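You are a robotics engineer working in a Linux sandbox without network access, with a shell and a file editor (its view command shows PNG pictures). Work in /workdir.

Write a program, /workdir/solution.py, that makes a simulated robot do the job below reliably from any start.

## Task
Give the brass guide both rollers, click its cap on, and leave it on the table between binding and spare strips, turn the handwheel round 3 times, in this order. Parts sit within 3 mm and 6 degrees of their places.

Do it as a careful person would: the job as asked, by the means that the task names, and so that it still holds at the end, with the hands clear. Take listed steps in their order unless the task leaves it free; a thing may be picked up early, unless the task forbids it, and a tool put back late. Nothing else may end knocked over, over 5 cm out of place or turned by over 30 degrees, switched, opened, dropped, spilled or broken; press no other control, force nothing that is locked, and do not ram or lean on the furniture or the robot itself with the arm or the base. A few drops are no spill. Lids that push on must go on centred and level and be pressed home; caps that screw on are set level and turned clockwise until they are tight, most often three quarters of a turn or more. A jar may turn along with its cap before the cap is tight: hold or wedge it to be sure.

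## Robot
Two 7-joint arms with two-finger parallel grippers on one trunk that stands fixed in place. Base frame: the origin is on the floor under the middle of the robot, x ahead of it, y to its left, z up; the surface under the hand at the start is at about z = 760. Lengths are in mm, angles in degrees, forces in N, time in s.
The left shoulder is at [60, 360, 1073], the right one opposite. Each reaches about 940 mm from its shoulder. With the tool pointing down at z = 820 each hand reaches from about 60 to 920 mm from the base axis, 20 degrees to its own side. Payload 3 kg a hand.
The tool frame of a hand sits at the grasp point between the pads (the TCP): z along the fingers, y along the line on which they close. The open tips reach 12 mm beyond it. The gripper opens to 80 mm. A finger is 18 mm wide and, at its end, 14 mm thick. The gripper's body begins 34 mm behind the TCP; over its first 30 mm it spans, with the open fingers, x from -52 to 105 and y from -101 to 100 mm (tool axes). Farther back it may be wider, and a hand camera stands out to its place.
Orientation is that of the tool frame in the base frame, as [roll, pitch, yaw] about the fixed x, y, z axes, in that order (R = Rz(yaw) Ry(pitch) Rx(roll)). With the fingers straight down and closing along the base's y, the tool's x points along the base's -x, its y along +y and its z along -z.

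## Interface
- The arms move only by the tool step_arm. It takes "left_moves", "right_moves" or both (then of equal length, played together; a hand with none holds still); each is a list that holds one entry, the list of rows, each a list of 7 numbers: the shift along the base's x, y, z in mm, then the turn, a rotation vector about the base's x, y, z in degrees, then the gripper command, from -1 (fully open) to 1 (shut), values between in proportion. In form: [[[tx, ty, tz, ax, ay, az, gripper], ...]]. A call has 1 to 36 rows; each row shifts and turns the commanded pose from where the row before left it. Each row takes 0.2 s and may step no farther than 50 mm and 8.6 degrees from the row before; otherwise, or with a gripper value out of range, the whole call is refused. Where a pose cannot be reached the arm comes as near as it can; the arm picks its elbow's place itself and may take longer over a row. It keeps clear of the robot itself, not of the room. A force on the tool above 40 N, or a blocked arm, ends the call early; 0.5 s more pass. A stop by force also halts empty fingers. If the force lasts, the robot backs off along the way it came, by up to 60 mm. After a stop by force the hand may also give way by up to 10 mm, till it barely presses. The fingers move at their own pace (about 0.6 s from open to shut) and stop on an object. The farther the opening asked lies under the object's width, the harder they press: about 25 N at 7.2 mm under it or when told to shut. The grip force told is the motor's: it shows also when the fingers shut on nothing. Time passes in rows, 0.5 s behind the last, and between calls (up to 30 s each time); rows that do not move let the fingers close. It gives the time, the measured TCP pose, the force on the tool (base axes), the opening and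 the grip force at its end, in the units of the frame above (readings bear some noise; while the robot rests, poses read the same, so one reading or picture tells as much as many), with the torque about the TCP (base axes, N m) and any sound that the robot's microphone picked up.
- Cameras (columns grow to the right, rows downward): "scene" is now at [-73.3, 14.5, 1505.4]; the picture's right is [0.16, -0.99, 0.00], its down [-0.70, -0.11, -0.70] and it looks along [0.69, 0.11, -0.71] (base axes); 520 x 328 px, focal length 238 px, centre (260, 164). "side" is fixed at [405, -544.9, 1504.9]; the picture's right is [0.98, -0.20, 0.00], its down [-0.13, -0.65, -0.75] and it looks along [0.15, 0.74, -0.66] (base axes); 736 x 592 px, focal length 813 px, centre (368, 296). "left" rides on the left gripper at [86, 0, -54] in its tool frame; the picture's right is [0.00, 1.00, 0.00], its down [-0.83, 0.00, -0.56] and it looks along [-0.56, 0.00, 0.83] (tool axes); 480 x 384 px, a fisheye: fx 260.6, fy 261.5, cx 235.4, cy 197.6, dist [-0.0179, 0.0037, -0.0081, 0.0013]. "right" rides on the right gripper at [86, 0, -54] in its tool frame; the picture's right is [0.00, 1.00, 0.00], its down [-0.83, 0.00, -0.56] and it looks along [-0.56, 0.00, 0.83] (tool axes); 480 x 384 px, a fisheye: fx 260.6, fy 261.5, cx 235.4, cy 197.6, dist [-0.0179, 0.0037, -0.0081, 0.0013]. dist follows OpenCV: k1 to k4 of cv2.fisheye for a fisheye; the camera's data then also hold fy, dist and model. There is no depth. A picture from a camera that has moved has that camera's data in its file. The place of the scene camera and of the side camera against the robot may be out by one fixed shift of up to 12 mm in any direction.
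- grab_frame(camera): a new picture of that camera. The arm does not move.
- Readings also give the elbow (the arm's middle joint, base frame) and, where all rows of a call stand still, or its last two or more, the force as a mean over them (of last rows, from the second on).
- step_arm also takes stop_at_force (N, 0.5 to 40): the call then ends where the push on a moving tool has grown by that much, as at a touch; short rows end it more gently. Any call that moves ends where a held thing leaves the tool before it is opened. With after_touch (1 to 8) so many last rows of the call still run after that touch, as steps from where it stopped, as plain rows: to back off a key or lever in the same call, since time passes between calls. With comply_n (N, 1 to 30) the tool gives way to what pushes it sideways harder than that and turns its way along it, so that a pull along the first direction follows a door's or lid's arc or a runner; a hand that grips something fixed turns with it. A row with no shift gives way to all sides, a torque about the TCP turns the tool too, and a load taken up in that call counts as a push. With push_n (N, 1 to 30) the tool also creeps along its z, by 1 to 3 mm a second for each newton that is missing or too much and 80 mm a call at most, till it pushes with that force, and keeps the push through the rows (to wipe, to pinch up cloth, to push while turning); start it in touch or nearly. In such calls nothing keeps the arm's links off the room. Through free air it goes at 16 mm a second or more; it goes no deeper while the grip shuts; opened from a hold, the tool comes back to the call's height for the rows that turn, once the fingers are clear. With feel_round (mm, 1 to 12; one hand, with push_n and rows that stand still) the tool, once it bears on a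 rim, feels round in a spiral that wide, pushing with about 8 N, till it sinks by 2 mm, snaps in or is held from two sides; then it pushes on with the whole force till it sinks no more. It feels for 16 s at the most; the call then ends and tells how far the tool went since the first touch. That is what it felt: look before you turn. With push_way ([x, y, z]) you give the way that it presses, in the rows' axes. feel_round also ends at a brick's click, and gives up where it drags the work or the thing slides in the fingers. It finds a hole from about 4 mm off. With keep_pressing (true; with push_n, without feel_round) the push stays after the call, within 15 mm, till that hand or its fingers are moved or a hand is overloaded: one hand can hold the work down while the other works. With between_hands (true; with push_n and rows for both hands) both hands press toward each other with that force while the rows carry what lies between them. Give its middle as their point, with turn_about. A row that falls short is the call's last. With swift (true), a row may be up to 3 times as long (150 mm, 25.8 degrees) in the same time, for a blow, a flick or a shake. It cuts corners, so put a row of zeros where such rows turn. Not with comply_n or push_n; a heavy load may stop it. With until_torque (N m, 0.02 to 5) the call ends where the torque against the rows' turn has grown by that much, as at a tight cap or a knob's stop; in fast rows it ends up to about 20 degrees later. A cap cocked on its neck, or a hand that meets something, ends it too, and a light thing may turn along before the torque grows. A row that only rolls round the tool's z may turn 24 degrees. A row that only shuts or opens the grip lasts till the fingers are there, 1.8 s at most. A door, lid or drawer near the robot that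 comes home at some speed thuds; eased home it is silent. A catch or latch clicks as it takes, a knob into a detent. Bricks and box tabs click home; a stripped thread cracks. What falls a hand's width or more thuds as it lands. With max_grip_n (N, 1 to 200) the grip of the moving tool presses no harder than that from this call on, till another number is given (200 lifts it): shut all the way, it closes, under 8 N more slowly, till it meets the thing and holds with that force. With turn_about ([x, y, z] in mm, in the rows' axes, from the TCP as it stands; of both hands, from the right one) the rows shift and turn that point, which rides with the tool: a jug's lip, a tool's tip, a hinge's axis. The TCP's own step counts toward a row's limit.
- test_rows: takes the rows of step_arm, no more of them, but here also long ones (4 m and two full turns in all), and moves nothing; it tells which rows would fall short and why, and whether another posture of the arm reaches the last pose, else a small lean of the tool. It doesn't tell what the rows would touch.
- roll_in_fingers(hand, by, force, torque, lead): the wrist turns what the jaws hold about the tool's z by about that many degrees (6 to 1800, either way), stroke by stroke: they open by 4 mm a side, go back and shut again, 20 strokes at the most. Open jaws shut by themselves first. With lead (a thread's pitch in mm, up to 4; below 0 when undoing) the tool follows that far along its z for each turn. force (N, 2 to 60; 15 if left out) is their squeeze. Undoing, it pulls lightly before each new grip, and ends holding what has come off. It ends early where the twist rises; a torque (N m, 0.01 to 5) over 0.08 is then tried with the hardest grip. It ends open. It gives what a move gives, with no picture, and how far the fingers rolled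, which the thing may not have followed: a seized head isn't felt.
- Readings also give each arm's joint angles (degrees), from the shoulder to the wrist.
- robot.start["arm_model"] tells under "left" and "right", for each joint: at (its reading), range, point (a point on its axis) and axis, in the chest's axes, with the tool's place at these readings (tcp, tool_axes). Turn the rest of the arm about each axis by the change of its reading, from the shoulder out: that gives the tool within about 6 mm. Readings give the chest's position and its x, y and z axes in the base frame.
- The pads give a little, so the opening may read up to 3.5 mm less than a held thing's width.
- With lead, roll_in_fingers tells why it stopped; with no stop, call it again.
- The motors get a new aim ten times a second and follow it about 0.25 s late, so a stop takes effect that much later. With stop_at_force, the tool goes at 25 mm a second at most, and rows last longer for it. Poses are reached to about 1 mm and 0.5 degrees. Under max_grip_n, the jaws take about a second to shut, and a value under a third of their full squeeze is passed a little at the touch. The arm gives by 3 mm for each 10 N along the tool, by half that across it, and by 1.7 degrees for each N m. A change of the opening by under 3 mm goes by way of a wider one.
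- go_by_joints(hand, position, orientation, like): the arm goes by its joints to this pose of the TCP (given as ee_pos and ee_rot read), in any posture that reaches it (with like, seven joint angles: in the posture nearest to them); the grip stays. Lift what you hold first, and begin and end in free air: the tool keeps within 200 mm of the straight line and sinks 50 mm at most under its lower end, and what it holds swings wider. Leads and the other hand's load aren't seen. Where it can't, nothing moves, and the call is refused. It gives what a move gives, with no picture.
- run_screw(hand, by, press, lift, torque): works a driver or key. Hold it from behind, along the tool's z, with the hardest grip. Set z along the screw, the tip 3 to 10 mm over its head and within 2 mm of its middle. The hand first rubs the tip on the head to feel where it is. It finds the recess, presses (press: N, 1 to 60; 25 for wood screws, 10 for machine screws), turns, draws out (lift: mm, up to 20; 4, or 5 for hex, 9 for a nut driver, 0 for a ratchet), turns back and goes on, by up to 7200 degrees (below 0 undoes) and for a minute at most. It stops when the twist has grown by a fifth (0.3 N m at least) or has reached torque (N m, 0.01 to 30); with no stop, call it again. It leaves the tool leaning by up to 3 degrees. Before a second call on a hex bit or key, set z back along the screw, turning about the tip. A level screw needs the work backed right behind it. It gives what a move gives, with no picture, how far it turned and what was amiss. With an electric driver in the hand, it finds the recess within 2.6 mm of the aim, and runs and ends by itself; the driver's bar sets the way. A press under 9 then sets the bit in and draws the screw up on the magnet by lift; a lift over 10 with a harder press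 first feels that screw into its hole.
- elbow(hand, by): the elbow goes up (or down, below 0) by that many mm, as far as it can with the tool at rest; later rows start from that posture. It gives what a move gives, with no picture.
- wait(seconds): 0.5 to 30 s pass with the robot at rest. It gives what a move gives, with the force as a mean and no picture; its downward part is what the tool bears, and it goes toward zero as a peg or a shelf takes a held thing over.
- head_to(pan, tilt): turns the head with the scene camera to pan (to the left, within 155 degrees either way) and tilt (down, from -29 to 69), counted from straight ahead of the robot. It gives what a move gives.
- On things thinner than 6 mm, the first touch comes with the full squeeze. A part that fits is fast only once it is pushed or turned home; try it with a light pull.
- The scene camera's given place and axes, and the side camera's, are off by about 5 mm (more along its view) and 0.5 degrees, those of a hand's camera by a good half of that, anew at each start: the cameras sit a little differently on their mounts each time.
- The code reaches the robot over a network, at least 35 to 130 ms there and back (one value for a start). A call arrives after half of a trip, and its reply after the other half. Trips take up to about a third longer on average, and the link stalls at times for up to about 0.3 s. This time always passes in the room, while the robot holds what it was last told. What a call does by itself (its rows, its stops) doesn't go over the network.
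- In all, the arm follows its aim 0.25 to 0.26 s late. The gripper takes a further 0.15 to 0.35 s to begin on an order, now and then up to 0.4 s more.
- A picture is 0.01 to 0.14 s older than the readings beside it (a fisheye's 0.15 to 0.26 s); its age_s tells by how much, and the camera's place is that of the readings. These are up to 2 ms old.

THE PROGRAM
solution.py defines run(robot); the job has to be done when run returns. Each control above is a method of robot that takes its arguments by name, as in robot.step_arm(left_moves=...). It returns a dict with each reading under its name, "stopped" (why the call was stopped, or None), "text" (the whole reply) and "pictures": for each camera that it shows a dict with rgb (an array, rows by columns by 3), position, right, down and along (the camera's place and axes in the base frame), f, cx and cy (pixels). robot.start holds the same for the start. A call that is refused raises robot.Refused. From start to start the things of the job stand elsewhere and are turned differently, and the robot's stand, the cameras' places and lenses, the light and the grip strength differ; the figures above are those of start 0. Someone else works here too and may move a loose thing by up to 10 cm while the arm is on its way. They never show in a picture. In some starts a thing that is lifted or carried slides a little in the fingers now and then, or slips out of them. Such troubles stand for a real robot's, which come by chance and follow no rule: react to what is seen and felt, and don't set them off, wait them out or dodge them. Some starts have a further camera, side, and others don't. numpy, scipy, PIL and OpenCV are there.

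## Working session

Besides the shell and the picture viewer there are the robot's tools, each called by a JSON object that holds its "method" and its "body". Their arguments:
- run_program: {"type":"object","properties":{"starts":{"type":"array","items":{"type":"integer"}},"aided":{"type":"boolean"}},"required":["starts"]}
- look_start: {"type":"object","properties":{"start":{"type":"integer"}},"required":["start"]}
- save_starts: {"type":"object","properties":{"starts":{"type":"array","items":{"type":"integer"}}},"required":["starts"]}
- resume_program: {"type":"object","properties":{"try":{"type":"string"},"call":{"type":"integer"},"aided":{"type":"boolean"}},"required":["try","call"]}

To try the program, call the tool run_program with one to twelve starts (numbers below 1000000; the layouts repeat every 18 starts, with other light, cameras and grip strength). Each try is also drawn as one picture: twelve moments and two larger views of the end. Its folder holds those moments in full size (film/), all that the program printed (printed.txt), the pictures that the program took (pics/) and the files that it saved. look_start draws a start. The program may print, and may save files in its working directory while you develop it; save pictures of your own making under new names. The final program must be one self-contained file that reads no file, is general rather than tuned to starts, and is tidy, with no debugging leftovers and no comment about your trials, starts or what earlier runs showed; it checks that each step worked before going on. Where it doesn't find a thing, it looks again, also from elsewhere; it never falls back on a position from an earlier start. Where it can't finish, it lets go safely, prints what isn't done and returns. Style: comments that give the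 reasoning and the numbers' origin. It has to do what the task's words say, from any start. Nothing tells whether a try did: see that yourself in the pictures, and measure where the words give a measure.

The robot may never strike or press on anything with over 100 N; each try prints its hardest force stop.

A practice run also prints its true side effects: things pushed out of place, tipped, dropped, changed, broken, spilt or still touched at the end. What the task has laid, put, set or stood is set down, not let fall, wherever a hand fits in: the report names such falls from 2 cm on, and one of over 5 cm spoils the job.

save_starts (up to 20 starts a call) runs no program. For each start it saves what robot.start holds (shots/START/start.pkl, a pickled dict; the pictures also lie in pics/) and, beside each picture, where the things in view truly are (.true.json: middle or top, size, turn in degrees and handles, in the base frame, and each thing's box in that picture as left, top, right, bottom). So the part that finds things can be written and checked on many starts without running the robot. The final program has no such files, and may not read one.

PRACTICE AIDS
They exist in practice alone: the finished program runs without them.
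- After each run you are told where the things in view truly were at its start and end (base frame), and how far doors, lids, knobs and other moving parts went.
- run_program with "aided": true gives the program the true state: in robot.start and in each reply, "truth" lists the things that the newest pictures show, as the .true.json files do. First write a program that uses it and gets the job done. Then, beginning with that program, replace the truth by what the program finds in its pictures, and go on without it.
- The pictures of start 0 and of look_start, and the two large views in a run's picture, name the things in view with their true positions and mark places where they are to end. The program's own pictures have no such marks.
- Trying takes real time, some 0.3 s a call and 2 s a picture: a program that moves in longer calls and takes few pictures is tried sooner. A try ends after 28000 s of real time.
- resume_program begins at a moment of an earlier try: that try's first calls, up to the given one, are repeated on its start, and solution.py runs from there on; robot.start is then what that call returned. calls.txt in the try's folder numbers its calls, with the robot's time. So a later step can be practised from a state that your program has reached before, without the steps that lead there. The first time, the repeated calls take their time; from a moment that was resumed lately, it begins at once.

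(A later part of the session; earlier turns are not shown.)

```bash
cd /workdir; cat src/c_view.py src/d_parts.py
```

```text
# ------------------------------------------------------------------------------------ pictures

class View:
    """A picture with its colour cast taken out, and the camera that took it."""

    def __init__(self, picture, mount=None):
        self.picture = picture
        rgb = np.asarray(picture["rgb"], np.float32)
        # The table and the robot are the brightest colourless things in any view.
        flat = rgb.reshape(-1, 3)[::7]
        top, low = flat.max(axis=1), flat.min(axis=1)
        pale = flat[(top - low < 0.25 * top) & (top < 250)]
        pale = pale[pale[:, 1] >= np.percentile(pale[:, 1], 60)] if len(pale) else flat + 1
        self.rgb = rgb / np.median(pale, axis=0).astype(np.float32)
        self.focal = np.array([picture["f"], picture.get("fy", picture["f"])])
        self.centre = np.array([picture["cx"], picture["cy"]])
        self.given = np.column_stack([picture["right"], picture["down"], picture["along"]])
        self.remount(mount)

    def remount(self, mount):
        """Correct the camera's given place by a shift and a turn in its own axes, if known.

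        doubt is how far off the height of a thing on the table may then seem.
        """
        self.doubt, mount = (3.0, np.zeros(6)) if mount is None else (0.2, mount)
        self.origin = np.array(self.picture["position"]) + self.given @ mount[:3]
        self.axes = self.given @ turn(mount[3:])

    def project(self, points):
        q = (points - self.origin) @ self.axes
        if self.picture.get("model") == "fisheye":
            r = np.hypot(q[..., 0], q[..., 1]) + 1e-9
            t = np.minimum(np.arctan2(r, q[..., 2]), 1.6)    # the lens sees nothing behind itself
            scale = t * (1 + sum(k * t ** (2 * i + 2) for i, k in enumerate(self.picture["dist"]))) / r
        else:
            scale = 1 / np.maximum(q[..., 2], 1e-3)
        return q[..., :2] * scale[..., None] * self.focal + self.centre

    def channel(self, weights):
        return self.rgb @ np.array(weights, np.float32)

    def colours(self, points):
        """Red, green and blue at points in space, NaN outside the picture."""
        px = self.project(points)
        return [map_coordinates(self.rgb[..., k], [px[..., 1], px[..., 0]], order=1, cval=np.nan)
                for k in range(3)]

    def edges(self, image, points, outward, tangent, reach, outermost=False):
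        """Where the image drops most steeply near each point of an outline, going outward.

        Gives the pixels, the outline's normals in the picture and the size of each drop. With
        outermost, the drop to the ground counts for more than that from a lit to a shaded face.
        """
        px = self.project(points)
        normal = unit(self.project(points + 0.1 * tangent) - px)[:, ::-1] * [1, -1]
        normal *= np.sign(dots(self.project(points + 0.1 * outward) - px, normal))[:, None]
        offsets = np.arange(-reach - 3, reach + 3.01, 0.25)          # 3 px more to smooth over
        line = px[:, None] + offsets[:, None] * normal[:, None]
        profile = map_coordinates(image, [line[..., 1], line[..., 0]], order=1, mode="nearest")
        slope = -gaussian_filter1d(profile, 3, axis=1, order=1)
        merit = np.where(slope >= maximum_filter1d(slope, 3, axis=1), slope, 0)
        if outermost:
            merit /= profile - profile.min(axis=1, keepdims=True) + 0.1
        row, best = np.arange(len(px)), merit[:, 12:-12].argmax(axis=1) + 12
        a, b, c = (slope[row, best + k] for k in (-1, 0, 1))
        offset = offsets[best] + 0.25 * np.clip((a - c) / (2 * (a - 2 * b + c) - 1e-9), -1, 1)
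        drop = profile[row, best - 10] - profile[row, best + 10]
        inside = np.all((px > 3) & (px < np.array(image.shape[::-1]) - 4), axis=1)
        return px + offset[:, None] * normal, normal, np.where(inside, drop, np.nan)


# ------------------------------------------------------------------------------- round parts

# A part is a cylinder with rounded rims, measured in close pictures. tint weighs red, green and
# blue so that the part stands out from anything white, grey or black.
Shape = namedtuple("Shape", "radius height rounding bore tint")
ROLLER = Shape(20.0, 10.6, 0.6, 4.3, (1, 0, -1))
DISC = Shape(20.0, 4.0, 0.8, 0.0, (0.5, 0.5, -1))
CAP = Shape(8.0, 16.0, 1.5, 0.0, (-1, 0, 1))
WHEEL = Shape(40.0, 25.0, 4.0, 0.0, (-1, 0, 0))
PIN_TOP, CAP_SEAT = 35.0, 26.5

Fit = namedtuple("Fit", "foot axis score")


def seat(level):
    """Height over the table of the disc's top with that many rollers on it."""
    return DISC.height + level * ROLLER.height


def rim_points(eye, shape, foot, axis, angles):
    """Outline of a part seen from above its top: far top rim, near bottom rim and both sides.

    Gives points, outward directions and tangents; with a bore, the bore's top rim comes last.
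    """
    toward = unit((eye - foot) - axis * ((eye - foot) @ axis))
    side = np.cross(axis, toward)
    core, low, high = shape.radius - shape.rounding, shape.rounding, shape.height - shape.rounding
    graze = np.arccos(min(1.0, core / ((eye - foot) @ toward)))
    around = np.r_[angles, [graze] * 3, [-graze] * 3][:, None]
    radial = np.cos(around) * toward + np.sin(around) * side
    rise = np.r_[np.where(abs(angles) < graze, low, high), np.linspace(low, high, 5)[[1, 2, 3] * 2]]
    points = foot + core * radial + rise[:, None] * axis
    tangent = np.cross(axis, radial)
    tangent[len(angles):] = axis
    outward = unit(np.cross(tangent, points - eye))
    outward *= np.sign(dots(outward, points - foot - axis * shape.height / 2))[:, None]
    points = points + shape.rounding * outward
    if shape.bore:
        radial = radial[:len(angles):2]
        points = np.r_[points, foot + shape.height * axis + shape.bore * radial]
        outward, tangent = np.r_[outward, -radial], np.r_[tangent, np.cross(axis, radial)]
    return points, outward, tangent


class Outline:
    """The edges of one part in one picture, and how far a pose of the part misses them."""

    ANGLES = np.radians(np.arange(-175, 180, 10.0))
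    OUTER = len(ANGLES) + 6

    def __init__(self, view, shape, foot, axis, reach, hidden=None):
        self.view, self.shape = view, shape
        points, outward, tangent = rim_points(view.origin, shape, foot, axis, self.ANGLES)
        n = self.OUTER
        found = [view.edges(view.channel(shape.tint), points[:n], outward[:n], tangent[:n], reach, True)]
        if shape.bore:
            found.append(view.edges(view.channel((1, 0, 0)), points[n:], outward[n:], tangent[n:],
                                    min(reach, 4)))
        self.pixels, self.normals, drop = (np.concatenate(column) for column in zip(*found))
        self.seen = np.isfinite(drop)
        if hidden is not None:
            self.seen &= ~hidden(view, points)
        # Grain alone makes drops of up to 0.02 of white.
        self.used = self.seen & (np.nan_to_num(drop) > 0.025)

    def misses(self, foot, axis, swell=0.0):
        """In pixels; swell is by how much blur makes the part look larger all round."""
        points = rim_points(self.view.origin, self.shape, foot, axis, self.ANGLES)[0]
        return (dots(self.view.project(points) - self.pixels, self.normals) + swell)[self.used]

    def score(self, foot, axis, swell=0.0):
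        """Share of the visible outline that has an edge within a pixel or 0.6 mm of it.

        Stacked rollers stand that much out of line, by the play of their bores.
        """
        if self.seen.mean() < 0.3:
            return 0.0
        near = max(1.0, 0.6 * self.view.focal[0] / np.linalg.norm(foot - self.view.origin))
        return np.sum(abs(self.misses(foot, axis, swell)) < near) / self.seen.sum()


def fit_part(view, shape, foot, axis=UP, slack=None, hidden=None, reaches=(10, 5, 2.5)):
    """Pose of a part near a guess. slack is how far it may be off: level, in height and in tilt.

    Without it, the part stands somewhere on the table.
    """
    def pose(x):
        tilted = turn([x[3], x[4], 0]) @ axis
        return foot + x[:3] + (axis - tilted) * shape.height / 2, tilted, x[5]

    # Blur swells an outline by half a pixel at most; left free, that would pass for nearness.
    level, height, tilt, swell = (*slack, 0.1) if slack else (100, view.doubt, 0, 0.5)
    spread = np.array([level, level, height, tilt, tilt, swell])
    free = np.eye(6)[spread > 0]
    x = np.zeros(len(free))
    for reach in reaches:
        outline = Outline(view, shape, *pose(x @ free)[:2], reach, hidden)
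        if outline.used.sum() < 12:
            return Fit(foot, axis, 0.0)
        x = least_squares(lambda x: np.r_[tamed(outline.misses(*pose(x @ free)), 0.25 * reach),
                                          x / spread[spread > 0]], x, method="lm", ftol=1e-3).x
    return Fit(*pose(x @ free)[:2], outline.score(*pose(x @ free)))


def behind(bodies):
    """A test for points that lie behind convex bodies, given by their corners, or within 2 px."""
    def hidden(view, points):
        hulls = [cv2.convexHull(view.project(body).astype(np.float32)) for body in bodies]
        return np.array([any(cv2.pointPolygonTest(hull, (float(x), float(y)), True) > -2 for hull in hulls)
                         for x, y in view.project(points)])
    return hidden


def calibrate(sightings):
    """The camera's error on its mount, from parts that lie still and are seen from several sides.

    sightings holds (view, shape, foot), from uncorrected views. None if they are too few.
    """
    feet, outlines = [], []
    for view, shape, foot in sightings:
        # Uncorrected views place a part within 12 mm; one that has been moved counts as another.
        k = next((k for k, other in enumerate(feet) if apart(other, foot) < 12), len(feet))
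        feet += [at_height(foot, 0)] * (k == len(feet))
        outlines.append((k, Outline(view, shape, *fit_part(view, shape, foot)[:2], 2.5)))
    # Stated errors: about 3 mm, more along the view, and 0.3 degrees. An edge is good to 0.3 px,
    # but the 50 edges of one outline err together, so the priors weigh as if each were good to 1.5.
    spread = np.r_[3, 3, 5, [0.3] * 3, 0.5, [100] * 2 * len(feet)] / 1.5

    def misses(x):
        for view in {outline.view for _, outline in outlines}:
            view.remount(x[:6])
        return [outline.misses(feet[k] + [*x[7 + 2 * k:9 + 2 * k], 0], UP, x[6]) for k, outline in outlines]

    x = np.zeros(len(spread))
    for scale in (2.0, 0.7):
        times_seen = np.bincount([k for k, _ in outlines])
        outlines = [(k, outline) for k, outline in outlines if times_seen[k] > 2]
        if sum(outline.shape is not CAP for _, outline in outlines) < 6:
            return None
        x = least_squares(lambda x: np.r_[tamed(np.concatenate(misses(x)), scale), x / spread], x,
                          method="lm", ftol=1e-4).x
        outlines = [pair for pair, miss in zip(outlines, misses(x)) if np.median(abs(miss)) < 1.5]
    return x[:6]
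```

```bash
cd /workdir; cat src/e_bench.py src/f_find.py dev.py ed.py
```

```text
# ------------------------------------------------------------------------------------ the bench

# The table's front edge and near end and the handwheel's axle in the bench frame, and the fixed
# things as boxes (u from, to, w from, to, h from, to, rounding), all measured in pictures.
FRONT_EDGE, NEAR_END, AXLE_HEIGHT = -206.5, -361.5, 202.0
WHEEL_BOX = (-14, 35, -42, 42, 160, 244, 0)
FIXED_BOXES = [
    (35, 150, -52, 52, 0, 308, 0),          # column with the control box on it
    (150, 440, -50, 50, 140, 330, 0),       # arm with the thread guides on it
    (355, 440, -50, 50, 0, 270, 0),         # head, needle and foot
    (355, 385, -75, -40, 135, 265, 0),      # tension knobs
    (40, 82, -73, -50, 98, 116, 0),         # reverse lever
    (82, 124, -83, -50, 104, 118, 0),       # its paddle
    (60, 112, -72, -50, 143, 193, 0),       # stitch length dial
    (15, 35, 20, 100, 0, 260, 0),           # cable
    (-330, -90, 190, 330, 0, 700, 0)]       # thread stand


class Bench:
    """The bench frame, what stands on the table, and ways for the hand that keep clear of it."""

    def __init__(self, origin, yaw):
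        self.origin, self.yaw = origin, yaw
        self.axes = np.column_stack([heading(yaw), heading(yaw - 90), UP])
        self.tall = FIXED_BOXES + [WHEEL_BOX]

    def point(self, u, w, h=0.0):
        return self.origin + np.stack(np.broadcast_arrays(u, w, h), axis=-1) @ self.axes.T

    def local(self, p):
        return (p - self.origin) @ self.axes

    def post(self, p, radius, top, bottom=0.0):
        """The box of an upright round thing."""
        u, w, _ = self.local(p)
        return u, u, w, w, bottom, top, radius

    def gaps(self, points, boxes):
        """Distance of each point from the nearest box."""
        q, boxes = self.local(points)[..., None, :], np.array(boxes, float)
        out = np.maximum(np.maximum(boxes[:, 0:6:2] - q, q - boxes[:, 1:6:2]), 0)
        level = np.maximum(np.hypot(out[..., 0], out[..., 1]) - boxes[:, 6], 0)
        return np.hypot(level, out[..., 2]).min(axis=-1)

    def in_sight(self, view, p):
        """Whether a point lies on the table with nothing tall between it and the camera."""
        u, w, _ = self.local(p)
        ray = p + np.linspace(0, 1, 60)[:, None] * (view.origin - p)
        return u > NEAR_END + 8 and FRONT_EDGE + 8 < w < 150 and self.gaps(ray, self.tall).min() > 0

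    def room(self, p, rot, opening, low=(), load=0.0):
        """For each pose, how far the arm's balls stay from the tall things, and how far from the
        table and the boxes low. A pose out of reach has none of the second kind.

        load is the radius of a held part, which may slide until it ends 10 mm under the fingertips.
        """
        centres, radii, reached = arm_shape(p, rot, opening)
        from_low = (centres[..., 2] - TABLE_Z - radii)[:, 6:].min(axis=1)
        if load:
            ring = (load - 6) * heading(np.arange(0, 360, 45)) - 12 * UP
            centres = np.concatenate([centres, p[:, None] + ring], axis=1)
            radii = np.c_[radii, np.full((len(p), len(ring)), 10)]
        if len(low):
            from_low = np.minimum(from_low, (self.gaps(centres, low) - radii).min(axis=1))
        return np.c_[(self.gaps(centres, self.tall) - radii).min(axis=1),
                     np.where(reached, from_low, np.minimum(from_low, -5))]


def route(start, goal, via, room, margin):
    """The shortest chain of straight legs over some of the stances via, or None.

    The legs keep a margin from the tall things. Where an end has less room, they gain 1 mm of it
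    for each 10 mm from there. This is A* that checks a leg only when its turn comes; a degree
    counts as a mm, and a leg as 30 more.
    """
    ends = np.array([start, goal])
    at_ends = room(ends) - 1

    def clear(stances):
        funnels = at_ends + 0.1 * np.linalg.norm(stances[:, None] - ends, axis=-1)[..., None]
        return np.all(room(stances) >= np.minimum(funnels.min(axis=1), [margin, 0]), axis=1)

    if at_ends[1].min() < -1:
        return None
    nodes = np.r_[ends, via[clear(via)]]
    lengths = np.linalg.norm(nodes[:, None] - nodes, axis=-1) + 30
    queue, came_from = [(0.0, 0.0, 0, 0)], {}
    for _ in range(2000):
        while queue and queue[0][2] in came_from:
            heapq.heappop(queue)
        if not queue:
            break
        _, gone, node, last = heapq.heappop(queue)
        if node and not clear(stances_between(nodes[last], nodes[node], 10)).all():
            continue
        came_from[node] = last
        if node == 1:
            chain = [1]
            while came_from[chain[0]]:
                chain.insert(0, came_from[chain[0]])
            return nodes[chain]
        for other, length in enumerate(gone + lengths[node]):
            # Counting what is left twice finds a way much sooner, and hardly a longer one.
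            heapq.heappush(queue, (length + 2 * (other != 1) * lengths[other, 1], length, other, node))
    return None


def find_bench(view):
    """The bench frame from the table's near corner, white against the floor; None if unseen."""
    cell = 3.0
    grid = np.stack(np.meshgrid(*[np.arange(-600, 600, cell)] * 2, [0]), axis=-1)[:, :, 0]
    grid = grid + at_height(view.origin, 0)
    # The median takes out printed lines; the logarithm makes an edge in shadow count as much.
    grey = np.log(view.colours(grid)[0] + 0.15).astype(np.float32)
    slope = np.stack(np.gradient(cv2.medianBlur(np.nan_to_num(grey), 5))[::-1], axis=-1)
    strong = (np.linalg.norm(slope, axis=-1) > 0.1) & (cv2.erode(np.isfinite(grey).astype(np.uint8),
                                                                np.ones((9, 9))) > 0)
    spots, slope = grid[strong][:, :2], slope[strong]

    def best_line(inward):
        """Votes for the straight edge that is bright on its inward side, and its offset."""
        facing = unit(slope) @ inward > 0.95
        votes, offsets = np.histogram(spots[facing] @ inward, np.arange(-2000, 2000, cell),
                                      weights=slope[facing] @ inward)
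        k = gaussian_filter1d(votes, 1).argmax()
        return votes[k - 1:k + 2].sum(), offsets[k] + cell / 2

    # Both edges of the corner face the robot, and the front edge runs off to the left.
    lines = [(yaw, best_line(heading(yaw)[:2]), best_line(heading(yaw - 90)[:2]))
             for yaw in np.arange(0, 90, 0.5)]
    yaw, (_, end), (_, front) = max(lines, key=lambda line: line[1][0] * line[2][0])
    origin = (end - NEAR_END) * heading(yaw) + (front - FRONT_EDGE) * heading(yaw - 90)
    return fit_bench(view, Bench(at_height(origin, 0), yaw))


def fit_bench(view, bench):
    """Fit a rough bench frame to the table's edges; None if they or the black wheel are not there."""
    along_front, along_end = np.arange(NEAR_END + 10, 250, 8), np.arange(FRONT_EDGE + 10, 30, 5)
    u = np.r_[along_front, [NEAR_END] * len(along_end)]
    w = np.r_[[FRONT_EDGE] * len(along_front), along_end]
    inward = np.where((w == FRONT_EDGE)[:, None], bench.axes[:, 1], bench.axes[:, 0])
    pixels, normals, drop = view.edges(view.channel((1, 0, 0)), bench.point(u, w), -inward,
                                       np.cross(UP, inward), 6)
    used = np.nan_to_num(drop) > 0.15

    def moved(x):
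        return Bench(bench.origin + [x[0], x[1], 0], bench.yaw + x[2])

    def misses(x):
        return dots(view.project(moved(x).point(u, w)) - pixels, normals)[used]

    if used[:len(along_front)].mean() < 0.4 or used[len(along_front):].mean() < 0.4:
        return None
    x = least_squares(misses, np.zeros(3), loss="cauchy", f_scale=0.5).x
    rim = moved(x).point(-2, np.linspace(-30, 30, 13), AXLE_HEIGHT + 25)
    dark = np.nan_to_num(view.colours(rim)[0], nan=1) < 0.45
    return moved(x) if np.mean(abs(misses(x)) < 1) > 0.7 and dark.mean() > 0.5 else None


# ------------------------------------------------------------------------------ finding things

# A thing on the table. The guide's level counts what is on it: two rollers, then the cap.
Part = namedtuple("Part", "kind foot level score")

# The oil can's spout as (reach, height), and its body's radius and height.
SPOUT = np.array([(10, 148), (20, 162), (40, 177), (60, 183), (80, 183), (100, 183), (122, 183)])
CAN_RADIUS, CAN_HEIGHT = 40.0, 130.0


def shape_of(kind, level=0):
    if kind == "guide":
        return ROLLER._replace(bore=0.0, height=seat(min(level, 2))) if level else DISC
    return ROLLER if kind == "roller" else CAP


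def coloured(view, points, colour):
    """Which points look orange, brass or blue.

    With green counted from blue to red, the rollers lie at 0.38, brass at 0.73, red things at 0.
    """
    r, g, b = (np.nan_to_num(c, nan=1.0) for c in view.colours(points))
    if colour == "blue":
        return b - r > np.maximum(0.3 * b, 0.04)
    green = (g - b) / np.maximum(r - b, 1e-3)
    low, high = (0.18, 0.55) if colour == "orange" else (0.55, 1.1)
    return (r - b > np.maximum(0.35 * r, 0.06)) & (green > low) & (green < high)


def patches(view, bench, colour, h, least):
    """Middles of the patches of a colour that are at least that wide, drawn on the level h."""
    cell = 1.5
    u, w = np.meshgrid(np.arange(NEAR_END, 520, cell), np.arange(FRONT_EDGE, 260, cell))
    points = bench.point(u, w, h)
    mask = cv2.morphologyEx(coloured(view, points, colour).astype(np.uint8), cv2.MORPH_CLOSE,
                            np.ones((3, 3)))
    # Filling the outlines takes in bores, pins and glare; the deepest spots then part things
    # that touch each other in the picture.
    cv2.drawContours(mask, cv2.findContours(mask, cv2.RETR_EXTERNAL, cv2.CHAIN_APPROX_NONE)[0], -1, 1, -1)
    depth = cell * cv2.distanceTransform(mask, cv2.DIST_L2, 5)
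    found = []
    while depth.max() > least / 2 and len(found) < 8:
        spot = np.unravel_index(depth.argmax(), depth.shape)
        near = np.hypot(u - u[spot], w - w[spot]) < 1.6 * depth[spot]
        found.append((at_height(points[near & (depth > 0.8 * depth[spot])].mean(axis=0), 0), 2 * depth[spot]))
        depth[near] = 0
    return found


def has_pin(view, foot, level):
    """Whether something crosses the orange where the pin would stand."""
    pin = foot + np.linspace(seat(level) + 6, PIN_TOP - 2, 8)[:, None] * UP
    return coloured(view, pin, "orange").mean() < 0.3


def examine(view, part, held=()):
    """The part with its place refined from a picture, and how well it fits there.

    held lists the corners of fingers and load, where these may hide it.
    """
    level = part.level
    crown = part.foot + (CAP.radius + 1) * heading(np.arange(0, 360, 30)) + CAP_SEAT * UP
    cap = [np.r_[crown, crown + CAP.height * UP]] if level >= 2 else []
    fit = fit_part(view, shape_of(part.kind, level), part.foot, hidden=behind([*held, *cap]))
    if level >= 2:
        # Glare can pale the cap's top, so its side is looked at.
        ring = 4 * heading(np.arange(0, 360, 30))
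        side = fit.foot + ring + (CAP_SEAT + np.array([3, 6, 9]))[:, None, None] * UP
        level = 3 if not held and coloured(view, side, "blue").mean() > 0.4 else 2
    return Part(part.kind, at_height(fit.foot, 0), level, fit.score)


def find_parts(view, bench, held=()):
    """The rollers, the guide and the cap that stand on the table in a slanting view."""
    parts = []
    for colour, kind in (("orange", "roller"), ("brass", "guide"), ("blue", "cap")):
        shape = shape_of(kind)
        for middle, width in patches(view, bench, colour, 0.7 * shape.height, 0.9 * shape.radius):
            if width > 3.6 * shape.radius or not bench.in_sight(view, middle + shape.height * UP):
                continue
            if behind(held)(view, (middle + 0.7 * shape.height * UP)[None])[0]:
                continue
            part = examine(view, Part(kind, middle, 0, 0), held)
            if kind == "roller":
                stack = max((examine(view, Part("guide", middle, level, 0), held) for level in (1, 2)),
                            key=lambda stack: stack.score)
                if stack.score > part.score - 0.1 and has_pin(view, stack.foot, min(stack.level, 2)):
                    part = stack
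            parts.append(part)
    # A cap on the guide, or a sliver of the disc under a roller, is not a thing of its own.
    kept = []
    for part in sorted(parts, key=lambda part: (-part.level, -part.score)):
        crowns = [other.foot + (CAP_SEAT + 8) * UP for other in kept if other.level == 3]
        on_guide = any(np.linalg.norm(np.cross(unit(crown - view.origin), part.foot + 8 * UP - view.origin)) < 10
                       for crown in crowns)
        if part.score > 0.75 and not on_guide and all(apart(part.foot, other.foot) > 24 for other in kept):
            kept.append(part)
    return kept


def find_can(view, bench):
    """Boxes round the oil can, whose spout reaches out to where the wrist works; None if unseen."""
    def brassy(points):
        """The thin spout blurs into what is behind it, so a yellow of 0.1 of white counts fully."""
        r, g, b = view.colours(points)
        return np.nan_to_num(np.clip((np.minimum(r, g) - b) / 0.1, 0, 1)).mean(axis=-1)

    for middle, _ in patches(view, bench, "blue", 50, CAN_RADIUS):
        # The brass lid hides part of the body, so its middle is searched along with the spout.
        shifts = np.array(list(itertools.product(range(-32, 33, 4), range(-32, 33, 4), [0])))
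        arcs = SPOUT[:, :1] * heading(np.arange(0, 360, 3))[:, None] + SPOUT[:, 1:] * UP
        lid = 105 * UP + 16 * heading(np.arange(0, 360, 45))
        feet = middle + shifts[:, None, None]
        score = brassy(feet + arcs) + brassy(feet + lid)
        if score.max() > 1.5:
            shift, arc = np.nonzero(score > score.max() - 0.03)
            foot, spout = middle + shifts[shift].mean(axis=0), arcs[arc[len(arc) // 2]]
            return ([bench.post(foot, CAN_RADIUS, CAN_HEIGHT)]
                    + [bench.post(foot + p, 12, p[2] + 5, p[2] - 12) for p in spout])
    return None


def find_gap(view, bench):
    """The spot on the table between the spare strips and the binding; None if they are unseen.

    Both are black. Coming from the column, the spare strips are the first wide black stretch in
    front of the bed, and the binding, which sticks out farther, is the next black thing.
    """
    u = np.arange(100.0, 520.0)
    runs = []
    for w in (-100, -140):
        # The table is bare along a third of each line, and over four times as bright as the cloth.
        grey = view.colours(bench.point(u[:, None], w + np.arange(-4, 5, 2), 3))[1].mean(axis=1)
        black = grey < 0.4 * np.percentile(np.nan_to_num(grey), 80)
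        steps = np.flatnonzero(np.diff(np.r_[0, black, 0])).reshape(-1, 2)
        runs.append([(u[a], u[b - 1]) for a, b in steps if b - a > 10])
    for (_, spare), (inner, _) in zip(runs[0], runs[0][1:]):
        for binding, _ in runs[1]:
            # The gap must take the guide with 10 mm to spare on each side. The spare strips end
            # short of the outer line, so the guide keeps by the binding, a radius off it.
            if abs(binding - inner) < 15 and binding - spare > 60:
                return bench.point(binding - min(38, (binding - spare) / 2), -135)
    return None


def find_wheel(views, bench):
    """The middle of the handwheel's rim; None unless two views agree on it."""
    axle = -bench.axes[:, 0]

    def best_fit(view):
        # The wheel's back does not show against the dark pulley. Its flutes make false fits
        # 5 mm to the side, and glints blur up to half of the true outline.
        backs = bench.point(12, np.arange(-16, 17, 4), AXLE_HEIGHT)
        fits = [fit_part(view, WHEEL, back, axle, (5, 0, 0), lambda _, p: (p - backs[0]) @ axle < 9)
                for back in backs]
        return max(fits, key=lambda fit: fit.score)

    feet = [fit.foot for fit in map(best_fit, views) if fit.score > 0.45]
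    for one, other in itertools.combinations(feet, 2):
        if apart(one, other) < 3:
            return (one + other + axle * WHEEL.height) / 2
    return None


def find_mark(views, centre, axle):
    """The angle of the wheel's white mark, from the top toward the operator; None beyond 45.

    The mark is an even bar, 5 degrees wide and 16 mm long, that is 0.9 of white brighter than
    the rim. Glints on the flutes fade along their length and shift from view to view, so the
    darkest spot across the rim in any of the views keeps the mark alone.
    """
    angles = np.arange(-51, 51.1, 0.5)
    rim = centre + WHEEL.radius * turn(angles[:, None] * axle) @ UP
    points = rim[:, None] + np.linspace(-5, 5, 7)[:, None] * axle
    light = np.nan_to_num([view.colours(points)[1] for view in views]).min(axis=(0, 2))
    bar = gaussian_filter1d(light[12:-12] - np.maximum(light[:-24], light[24:]), 2)
    return angles[12 + bar.argmax()] if bar.max() > 0.3 else None


# ---- dev tail
import pickle,time,functools
SH=[]; LOG=open('log.txt','w')
def L(*a):
    LOG.write(' '.join(str(x) for x in a)+'\n'); LOG.flush()
np.set_printoptions(precision=2,suppress=True,linewidth=200)
def _wrap(cls,name,after):
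    f=getattr(cls,name)
    @functools.wraps(f)
    def g(self,*a,**k):
        try: r=f(self,*a,**k)
        except Trouble as e:
            L('  !!',name,e); raise
        after(self,r,*a,**k); return r
    setattr(cls,name,g)
def _look(j,v):
    import sys
    who=[sys._getframe(k).f_code.co_name for k in range(2,6)]; who=[w for w in who if w not in('g','view_from')][0]
    SH.append(dict(tag=who,p=j.hand.position,rot=j.hand.rotation,pic=dict(v.picture,rgb=cv2.imencode('.png',np.asarray(v.picture['rgb']))[1]),mount=j.mount,load=j.load and tuple(j.load),width=j.hand.width,bench=j.bench and (j.bench.origin,j.bench.yaw,j.bench.tall),t=j.hand.reply['t']))
    LOG.write(f"[{len(SH)-1} t{j.hand.reply['t']:.0f}]")
_wrap(Job,'look',_look)
def P(p): return f'{p.kind}{p.level}{p.foot[:2]}s{p.score:.2f}'
_wrap(Job,'survey',lambda j,r:L('survey',*map(P,j.parts)))
_wrap(Job,'sight',lambda j,r,p,*a:L('  sight',P(r),'moved',(r.foot-p.foot)[:2]))
_wrap(Job,'find_table',lambda j,r:L('table',j.bench.origin,j.bench.yaw,len(j.bench.tall)))
_wrap(Job,'calibrate_camera',lambda j,r:L('mount',j.mount,j.bench.origin,j.bench.yaw,np.array(j.bench.tall[-1])))
_wrap(Job,'find_place',lambda j,r:L('place',r.spots[0],j.bench.local(r.spots[0])))
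_wrap(Job,'measure_wheel',lambda j,r:L('wheel',r,j.turned))
_fp=fit_part; LF=[None]
def fit_part(*a,**k):
    LF.append(_fp(*a,**k)); return LF[-1]
_ck=Job.check_load
def _cl(j,v):
    l=j.load
    try: return _ck(j,v)
    finally:
        b=max(f.score for f in LF[-4:]); f=next(f for f in LF[-4:] if f.score>b-0.15); R=j.hand.rotation; p=(f.foot-j.hand.position)@R
        L('  load',l.kind,'off',p-l.foot,'tilt',np.degrees(np.cross(l.axis,f.axis@R)),f's{f.score:.2f}','w',j.hand.width,'F',j.hand.force,'SLID' if j.load is not l else '')
Job.check_load=_cl
_wrap(Job,'travel',lambda j,r,g,*a:L(' travel',j.bench.local(g[:3]).round(),g[3:],np.round(j.hand.reply['left_joint angles'])))
def _el(h):
    a=(np.round(h.reply['left_joint angles']),h.reply['left_elbow'],h.position,h.reply['t']); _re(h)
    if np.linalg.norm(np.array(h.reply['left_elbow'])-a[1])>5: L('  elbow',a[0],np.round(h.reply['left_joint angles']),np.array(h.reply['left_elbow'])-a[1],h.position-a[2],round(h.reply['t']-a[3],1),h.reply['stopped'],h.reply['text'][:0])
_re=Hand.raise_elbow; Hand.raise_elbow=_el
_wrap(Hand,'sink',lambda h,r,s,*a,**k:L('  sink',r,h.position-s[:3],'z',h.position[2],h.force))
_wrap(Hand,'shut',lambda h,r,f:L('  shut',h.width,h.force))
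def _fo(h,r,*a,**k):
    x=[l for l in h.reply['text'].splitlines() if l.startswith(('heard','the left tool'))]
    if (r and 'as much as was asked' not in r) or x: L('  follow',(r or '')[:110],x,h.position,h.force,h.width)
_wrap(Hand,'follow',_fo)
_fm=find_mark
def find_mark(*a):
    r=_fm(*a); L('  mark',r); return r
_cal=calibrate
def calibrate(s):
    t=time.process_time(); r=_cal(s); L('  calib',len(s),r,time.process_time()-t); return r
_run=run
def run(robot):
    try: _run(robot)
    finally: pickle.dump(SH,open('shots.pkl','wb'))
class F:
    def __init__(s,f): s.f=f; s.s=open(f).read()
    def sub(s,a,b,n=1):
        assert s.s.count(a)==n,(s.f,a,s.s.count(a)); s.s=s.s.replace(a,b); s.save()
    def between(s,a,b,new):
        i=s.s.index(a); j=s.s.index(b,i) if b else len(s.s); s.s=s.s[:i]+new+s.s[j:]; s.save()
    def save(s): open(s.f,'w').write(s.s)
```

```bash
cd /workdir; cat -n src/g_job.py | sed -n 1,290p
```

```text
     1	# -------------------------------------------------------------------------------------- the job
     2	
     3	LEANS = (0.0, -12.0, -20.0, -25.0, 15.0, 30.0)
     4	OVER_PIN = PIN_TOP + 6.0        # height of the fingertips that passes over every part
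     5	HOVER = PIN_TOP + 12.0          # height at which a load arrives over the pin, also if it has slid
     6	CARRY = 20.0                    # loads pass just over the 16 mm bobbin tray, so a slip does no harm
     7	LANE = FRONT_EDGE + 45          # w of the bare strip of table in front of the spare strips
     8	OPENING = {"roller": 54.0, "cap": 30.0, "guide": 26.0}      # 5 to 7 mm to spare on each side
     9	GRIP = 25.0
    10	TURNS = 3
    11	WHEEL_LEAN = 65.0               # fingers 25 degrees off the axle keep the wrist off the oil can
    12	PINCH, CLEAR = 25.0, 55.0       # the TCP's distance from the axle: on the wheel, and 6 mm off its rim
    13	LAG = 3.0                       # degrees that a stroke loses to the give of arm and pads
    14	SETBACKS = 15
    15	STEPS = ("both rollers on the guide", "its cap clicked on",
    16	         "the guide left between binding and spare strips", "three turns of the handwheel")
    17	
    18	# What is in the hand: its kind, its foot and axis in tool axes, and the spot, yaw and lean that
    19	# it was taken with.
    20	Load = namedtuple("Load", "kind foot axis source")
    21	# Where a load is to go: spots that will do, heights of the fingertips there, and the part there.
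    22	Goal = namedtuple("Goal", "spots tips part")
    23	
    24	
    25	class Job:
    26	    def __init__(self, robot):
    27	        self.robot = robot
    28	        self.hand = Hand(robot)
    29	        self.mount = self.bench = self.overview = self.place = self.load = None
    30	        self.parts, self.felt, self.sightings = [], [], []
    31	        self.calibrations = 0
    32	        self.turned = 0.0
    33	        self.steps_done = 0
    34	
    35	    # Moving about.
    36	
    37	    def boxes(self, but=None):
    38	        boxes = list(self.felt)
    39	        for part in self.parts:
    40	            if part is not but:
    41	                shape = shape_of(part.kind, part.level)
    42	                boxes.append(self.bench.post(part.foot, shape.radius, shape.height))
    43	                if part.kind == "guide":
    44	                    top = CAP_SEAT + CAP.height if part.level == 3 else PIN_TOP
    45	                    boxes.append(self.bench.post(part.foot, CAP.radius, top))
    46	        return boxes
    47	
    48	    def travel(self, goal, but=None):
    49	        """Go to a stance round whatever is in the way; a load stays low and over the table."""
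    50	        start, front = self.hand.stance, self.bench.yaw + 90
    51	        if self.load:
    52	            rows, heights = (-170, -110, -50), {round(s[2] - TABLE_Z) for s in (start, goal)}
    53	        else:
    54	            rows, heights = (-250, -160, -60), (OVER_PIN + 20, 170, 300)
    55	        via = np.array([stance_at(self.bench.point(u, w, h), front + yaw, lean)
    56	                        for u in (-210, -150, -90, -30, 50, 150, 250, 340) for w in rows for h in heights
    57	                        for yaw in range(-135, 136, 45) for lean in {round(start[4]), round(goal[4]), 0}])
    58	        boxes, load = self.boxes(but), shape_of(self.load.kind).radius if self.load else 0
    59	        for margin in (25, 8):
    60	            legs = route(start, goal, via, lambda s: self.bench.room(*poses_of(s), self.hand.width, boxes, load),
    61	                         margin)
    62	            if legs is not None:
    63	                break
    64	        else:
    65	            raise NoWay("there is no clear way for the arm")
    66	        self.hand.raise_elbow()
    67	        for leg in legs:
    68	            self.hand.go(leg, 15.0 if self.load else 30.0)
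    69	
    70	    def best_stance(self, foot, tips, lean, opening, but):
    71	        """The roomiest stance over a spot with that lean, and its cost; the cost is infinite if
    72	        none is clear at all the heights tips of the fingertips. It stands at the first of them.
    73	        """
    74	        turns = np.arange(-180, 180, 15.0)
    75	        stances = np.array([[stance_at(at_height(foot, h + tips_below_tcp(lean)), self.bench.yaw + 90 + yaw, lean)
    76	                             for yaw in turns] for h in tips])
    77	        room = np.min([self.bench.room(*poses_of(s), opening, self.boxes(but)) for s in stances], axis=0)
    78	        # An upright hand with the camera to the front is the plainest; room counts up to a limit.
    79	        cost = 0.04 * abs(turns) + 0.3 * abs(lean) - np.minimum(room, [15, 10]).sum(axis=1)
    80	        cost[room.min(axis=1) < 1] = np.inf
    81	        return stances[0, cost.argmin()], cost.min()
    82	
    83	    def view_from(self, u, w, h, yaw, lean):
    84	        self.travel(stance_at(self.bench.point(u, w, h), self.bench.yaw + yaw, lean))
    85	        return self.look()
    86	
    87	    # Looking.
    88	
    89	    def look(self):
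    90	        return View(self.robot.grab_frame(camera="left")["pictures"]["left"], self.mount)
    91	
    92	    def park_right_arm(self):
    93	        """Beside its own shoulder the right hand neither blocks the left arm nor hides the table."""
    94	        way = SHOULDER * [1, -1, 1] + [270, -40, 130] - self.robot.start["right_ee_pos"]
    95	        rows = int(np.linalg.norm(way) // 35) + 1
    96	        self.hand.take(self.robot.step_arm(right_moves=[[[*(way / rows).tolist(), 0, 0, 0, -1]] * rows]))
    97	
    98	    def find_table(self):
    99	        """Look down from 420 mm over the table, which is above all that stands on it."""
   100	        for x, y in ((580, -10), (500, -70), (540, 60), (600, 130), (480, 150)):
   101	            self.hand.go(stance_at(at_height((x, y), 420), 135, 15), 35.0)
   102	            rough = find_bench(self.look())
   103	            if rough:
   104	                break
   105	        else:
   106	            raise Trouble("the sewing machine's table is not to be seen")
   107	        # From over the table, its front face cannot be taken for its top, and the fingers hide
   108	        # neither the wheel nor the oil can.
   109	        for u, w in ((-140, -90), (-90, -75), (-190, -60), (-40, -60)):
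   110	            self.hand.go(stance_at(rough.point(u, w, 420), rough.yaw + 90, 5), 35.0)
   111	            view = self.look()
   112	            bench = find_bench(view)
   113	            if bench:
   114	                self.bench, self.overview = bench, view
   115	                can = find_can(view, bench)
   116	                if can:
   117	                    bench.tall += can
   118	                    return
   119	        if self.bench is None:
   120	            raise Trouble("the edges of the table are not to be seen")
   121	
   122	    @property
   123	    def guide(self):
   124	        return next((part for part in self.parts if part.kind == "guide"), None)
   125	
   126	    def loose(self, kind):
   127	        return [part for part in self.parts if part.kind == kind]
   128	
   129	    def all_found(self):
   130	        guide = self.guide
   131	        return (len(self.loose("guide")) == 1 and len(self.loose("roller")) == 2 - min(guide.level, 2)
   132	                and len(self.loose("cap")) == (guide.level < 3))
   133	
   134	    def parts_in(self, view):
   135	        seen = find_parts(view, self.bench)
   136	        if self.mount is None:
   137	            self.sightings += [(view, shape_of(part.kind, part.level), part.foot) for part in seen]
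   138	        return seen
   139	
   140	    def survey(self):
   141	        """Look over the table from its front until every part is accounted for."""
   142	        self.parts = []
   143	        for u, w, yaw in ((-60, -200, 90), (100, -200, 90), (-190, -200, 90), (300, -200, 110),
   144	                          (-130, -130, 140), (-130, -130, 50), (30, -230, 60), (-20, -230, 130)):
   145	            try:
   146	                seen = self.parts_in(self.view_from(u, w, 170, yaw, -12))
   147	            except NoWay:
   148	                continue
   149	            # There is one guide and one cap, so a newer sighting of them overrules an older one.
   150	            kinds = {part.kind for part in seen} - {"roller"}
   151	            self.parts = seen + [old for old in self.parts if old.kind not in kinds
   152	                                 and all(apart(old.foot, new.foot) > 24 for new in seen)]
   153	            if self.all_found():
   154	                return
   155	        raise Trouble("not all parts of the guide are to be seen")
   156	
   157	    def calibrate_camera(self):
   158	        """Look at the parts from several sides and heights, and take the camera's error from that."""
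   159	        self.calibrations += 1
   160	        roller = min(self.loose("roller") or self.parts,
   161	                     key=lambda part: apart(part.foot, self.bench.point(-110, -160)))
   162	        u, w, _ = self.bench.local(roller.foot)
   163	        for h, yaw, lean in ((62, 30, 0), (62, 90, 0), (62, 150, 0), (62, 195, 0), (70, 90, 30), (150, 90, 0)):
   164	            try:
   165	                self.parts_in(self.view_from(u, w, h, yaw, lean))
   166	            except NoWay:
   167	                continue
   168	        self.mount = calibrate(self.sightings)
   169	        self.overview.remount(self.mount)
   170	        bench = fit_bench(self.overview, self.bench)
   171	        if bench:
   172	            bench.tall += find_can(self.overview, bench) or self.bench.tall[len(bench.tall):]
   173	            self.bench = bench
   174	
   175	    def find_place(self):
   176	        for u, w, h, yaw in ((330, -190, 120, 120), (300, -200, 170, 100), (360, -220, 150, 140)):
   177	            try:
   178	                place = find_gap(self.view_from(u, w, h, yaw, -12), self.bench)
   179	            except NoWay:
   180	                continue
   181	            if place is not None:
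   182	                # At the end of the arm's reach, a spot up to 24 mm nearer is still well in the gap.
   183	                nearer = -unit(self.bench.axes[:, 0] + 1.5 * self.bench.axes[:, 1])
   184	                return Goal([place + by * nearer for by in (0, 8, 16, 24)], (seat(2), seat(2) + 30), None)
   185	        raise Trouble("the binding and the spare strips are not to be seen")
   186	
   187	    def sight(self, part, view, held=()):
   188	        """Find a part again in a close picture, also if someone has moved it, and note its place."""
   189	        seen = examine(view, part, held)
   190	        if seen.score < 0.75:
   191	            others = [other for other in self.parts if other is not part]
   192	            found = [new for new in find_parts(view, self.bench, held)
   193	                     if new.kind == part.kind and all(apart(new.foot, old.foot) > 15 for old in others)]
   194	            if not found:
   195	                raise Trouble(f"the {part.kind} is not where it was")
   196	            seen = min(found, key=lambda new: apart(new.foot, part.foot))
   197	        self.parts = [seen if other is part else other for other in self.parts]
   198	        return seen
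   199	
   200	    # Handling.
   201	
   202	    def load_pose(self):
   203	        return self.hand.position + self.hand.rotation @ self.load.foot, self.hand.rotation @ self.load.axis
   204	
   205	    def load_height(self):
   206	        return self.load_pose()[0][2] - TABLE_Z
   207	
   208	    def check_load(self, view):
   209	        """Measure how the load sits in the fingers, and follow it if it has slid down a little.
   210	
   211	        Gives the corners of fingers and load, which hide what is behind them in that view.
   212	        """
   213	        hand, kind = self.hand, self.load.kind
   214	        shape, (foot, axis) = shape_of(kind, 2), self.load_pose()
   215	        # A fit pulls in from 3 mm off. One that starts lower must be clearly better to count.
   216	        fits = [fit_part(view, shape, foot - down * UP, axis, (1, 5, 5), behind(hand.fingers()))
   217	                for down in (0, 3, 6, 9)]
   218	        best = max(fit.score for fit in fits)
   219	        fit = next(fit for fit in fits if fit.score > best - 0.15)
   220	        # It is good to 1 mm and 2 degrees for a roller, and to 2 mm and 10 degrees for the others.
   221	        tilt = np.degrees(np.arccos(min(1.0, fit.axis[2])))
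   222	        if hand.width < 8 or fit.score < 0.45 or tilt > (5 if kind == "roller" else 16):
   223	            raise Trouble(f"the {kind} does not sit well in the fingers")
   224	        slid = (fit.foot - foot) @ hand.rotation * [1, 0, 1]
   225	        if np.linalg.norm(slid) > (1.2 if kind == "roller" else 2.4):
   226	            self.load = self.load._replace(foot=self.load.foot + slid)
   227	        return [*hand.fingers(), rim_points(view.origin, shape, fit.foot, fit.axis, Outline.ANGLES)[0]]
   228	
   229	    def click_cap(self):
   230	        """Press the gripped cap down until its click has been heard; that takes about 10 N."""
   231	        for force in (20, 30):
   232	            if "snap" not in self.hand.heard:
   233	                self.hand.press(force)
   234	
   235	    def stance_at_goal(self, goal, kind, lean):
   236	        """The best stance at any of a goal's spots, its cost and that spot; later spots cost more."""
   237	        options = [(*self.best_stance(spot, goal.tips, lean, OPENING[kind], goal.part), spot) for spot in goal.spots]
   238	        return min(((stance, cost + 15 * k, spot) for k, (stance, cost, spot) in enumerate(options)),
   239	                   key=lambda option: option[1])
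   240	
   241	    def pick(self, part, goal):
   242	        """Take a part off the table, with a lean of the hand that will also do at the goal.
   243	
   244	        The guide is taken by its cap. The fingertips feel for what the gripped piece stands on.
   245	        """
   246	        floor, opening = seat(2) if part.kind == "guide" else 0.0, OPENING[part.kind]
   247	        hover = max(OVER_PIN, floor + CAP.height + 10)
   248	        self.hand.open_to(opening)
   249	        for _ in range(5):
   250	            plans = [(self.best_stance(part.foot, (hover, floor + 1), lean, opening, part),
   251	                      self.stance_at_goal(goal, part.kind, lean)[1]) for lean in LEANS]
   252	            (stance, cost), later = min(plans, key=lambda plan: plan[0][1] + plan[1])
   253	            if not np.isfinite(cost + later):
   254	                raise Trouble(f"the hand has no room at the {part.kind}")
   255	            self.travel(stance, part)
   256	            part = self.sight(part, self.look())
   257	            if apart(part.foot, stance) > 10:
   258	                continue
   259	            tips = TABLE_Z + floor + tips_below_tcp(stance[4])
   260	            stance[:3] = *part.foot[:2], tips + (ROLLER if part.kind == "roller" else CAP).height + 7
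   261	            self.hand.sink(stance, step=4.0)
   262	            part = self.sight(part, self.look())
   263	            if apart(part.foot, stance) < 3:
   264	                break
   265	            self.hand.rise(hover + TABLE_Z + tips_below_tcp(stance[4]) - stance[2])
   266	        else:
   267	            raise Trouble(f"the {part.kind} keeps moving")
   268	        stance[:3] = *part.foot[:2], tips
   269	        self.hand.land(stance)
   270	        if self.hand.position[2] > tips + 3.5:
   271	            sides = self.hand.rotation[:, 1] * (opening / 2 + 7)
   272	            self.felt += [self.bench.post(part.foot + side, 3, self.hand.position[2] - tips + floor)
   273	                          for side in (sides, -sides)]
   274	            raise Trouble(f"something lies under the fingers beside the {part.kind}")
   275	        stance[2] = self.hand.position[2] + (1.0 if part.kind == "roller" else 2.0)
   276	        self.hand.go(stance)
   277	        self.hand.shut(GRIP)
   278	        wanted = 2 * (ROLLER if part.kind == "roller" else CAP).radius
   279	        if not wanted - 4 < self.hand.width < wanted + 1.5:
   280	            raise Trouble(f"the fingers missed the {part.kind}")
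   281	        if part.kind == "guide":
   282	            self.click_cap()
   283	        # Shutting centres the part between the pads.
   284	        foot = (part.foot - self.hand.position) @ self.hand.rotation * [1, 0, 1]
   285	        self.load = Load(part.kind, foot, UP @ self.hand.rotation, np.r_[part.foot, stance[3:]])
   286	        self.parts = [other for other in self.parts if other is not part]
   287	        self.hand.rise(CARRY)
   288	        self.check_load(self.look())
   289	
   290	    def stance_for_load(self, stance, foot):
```

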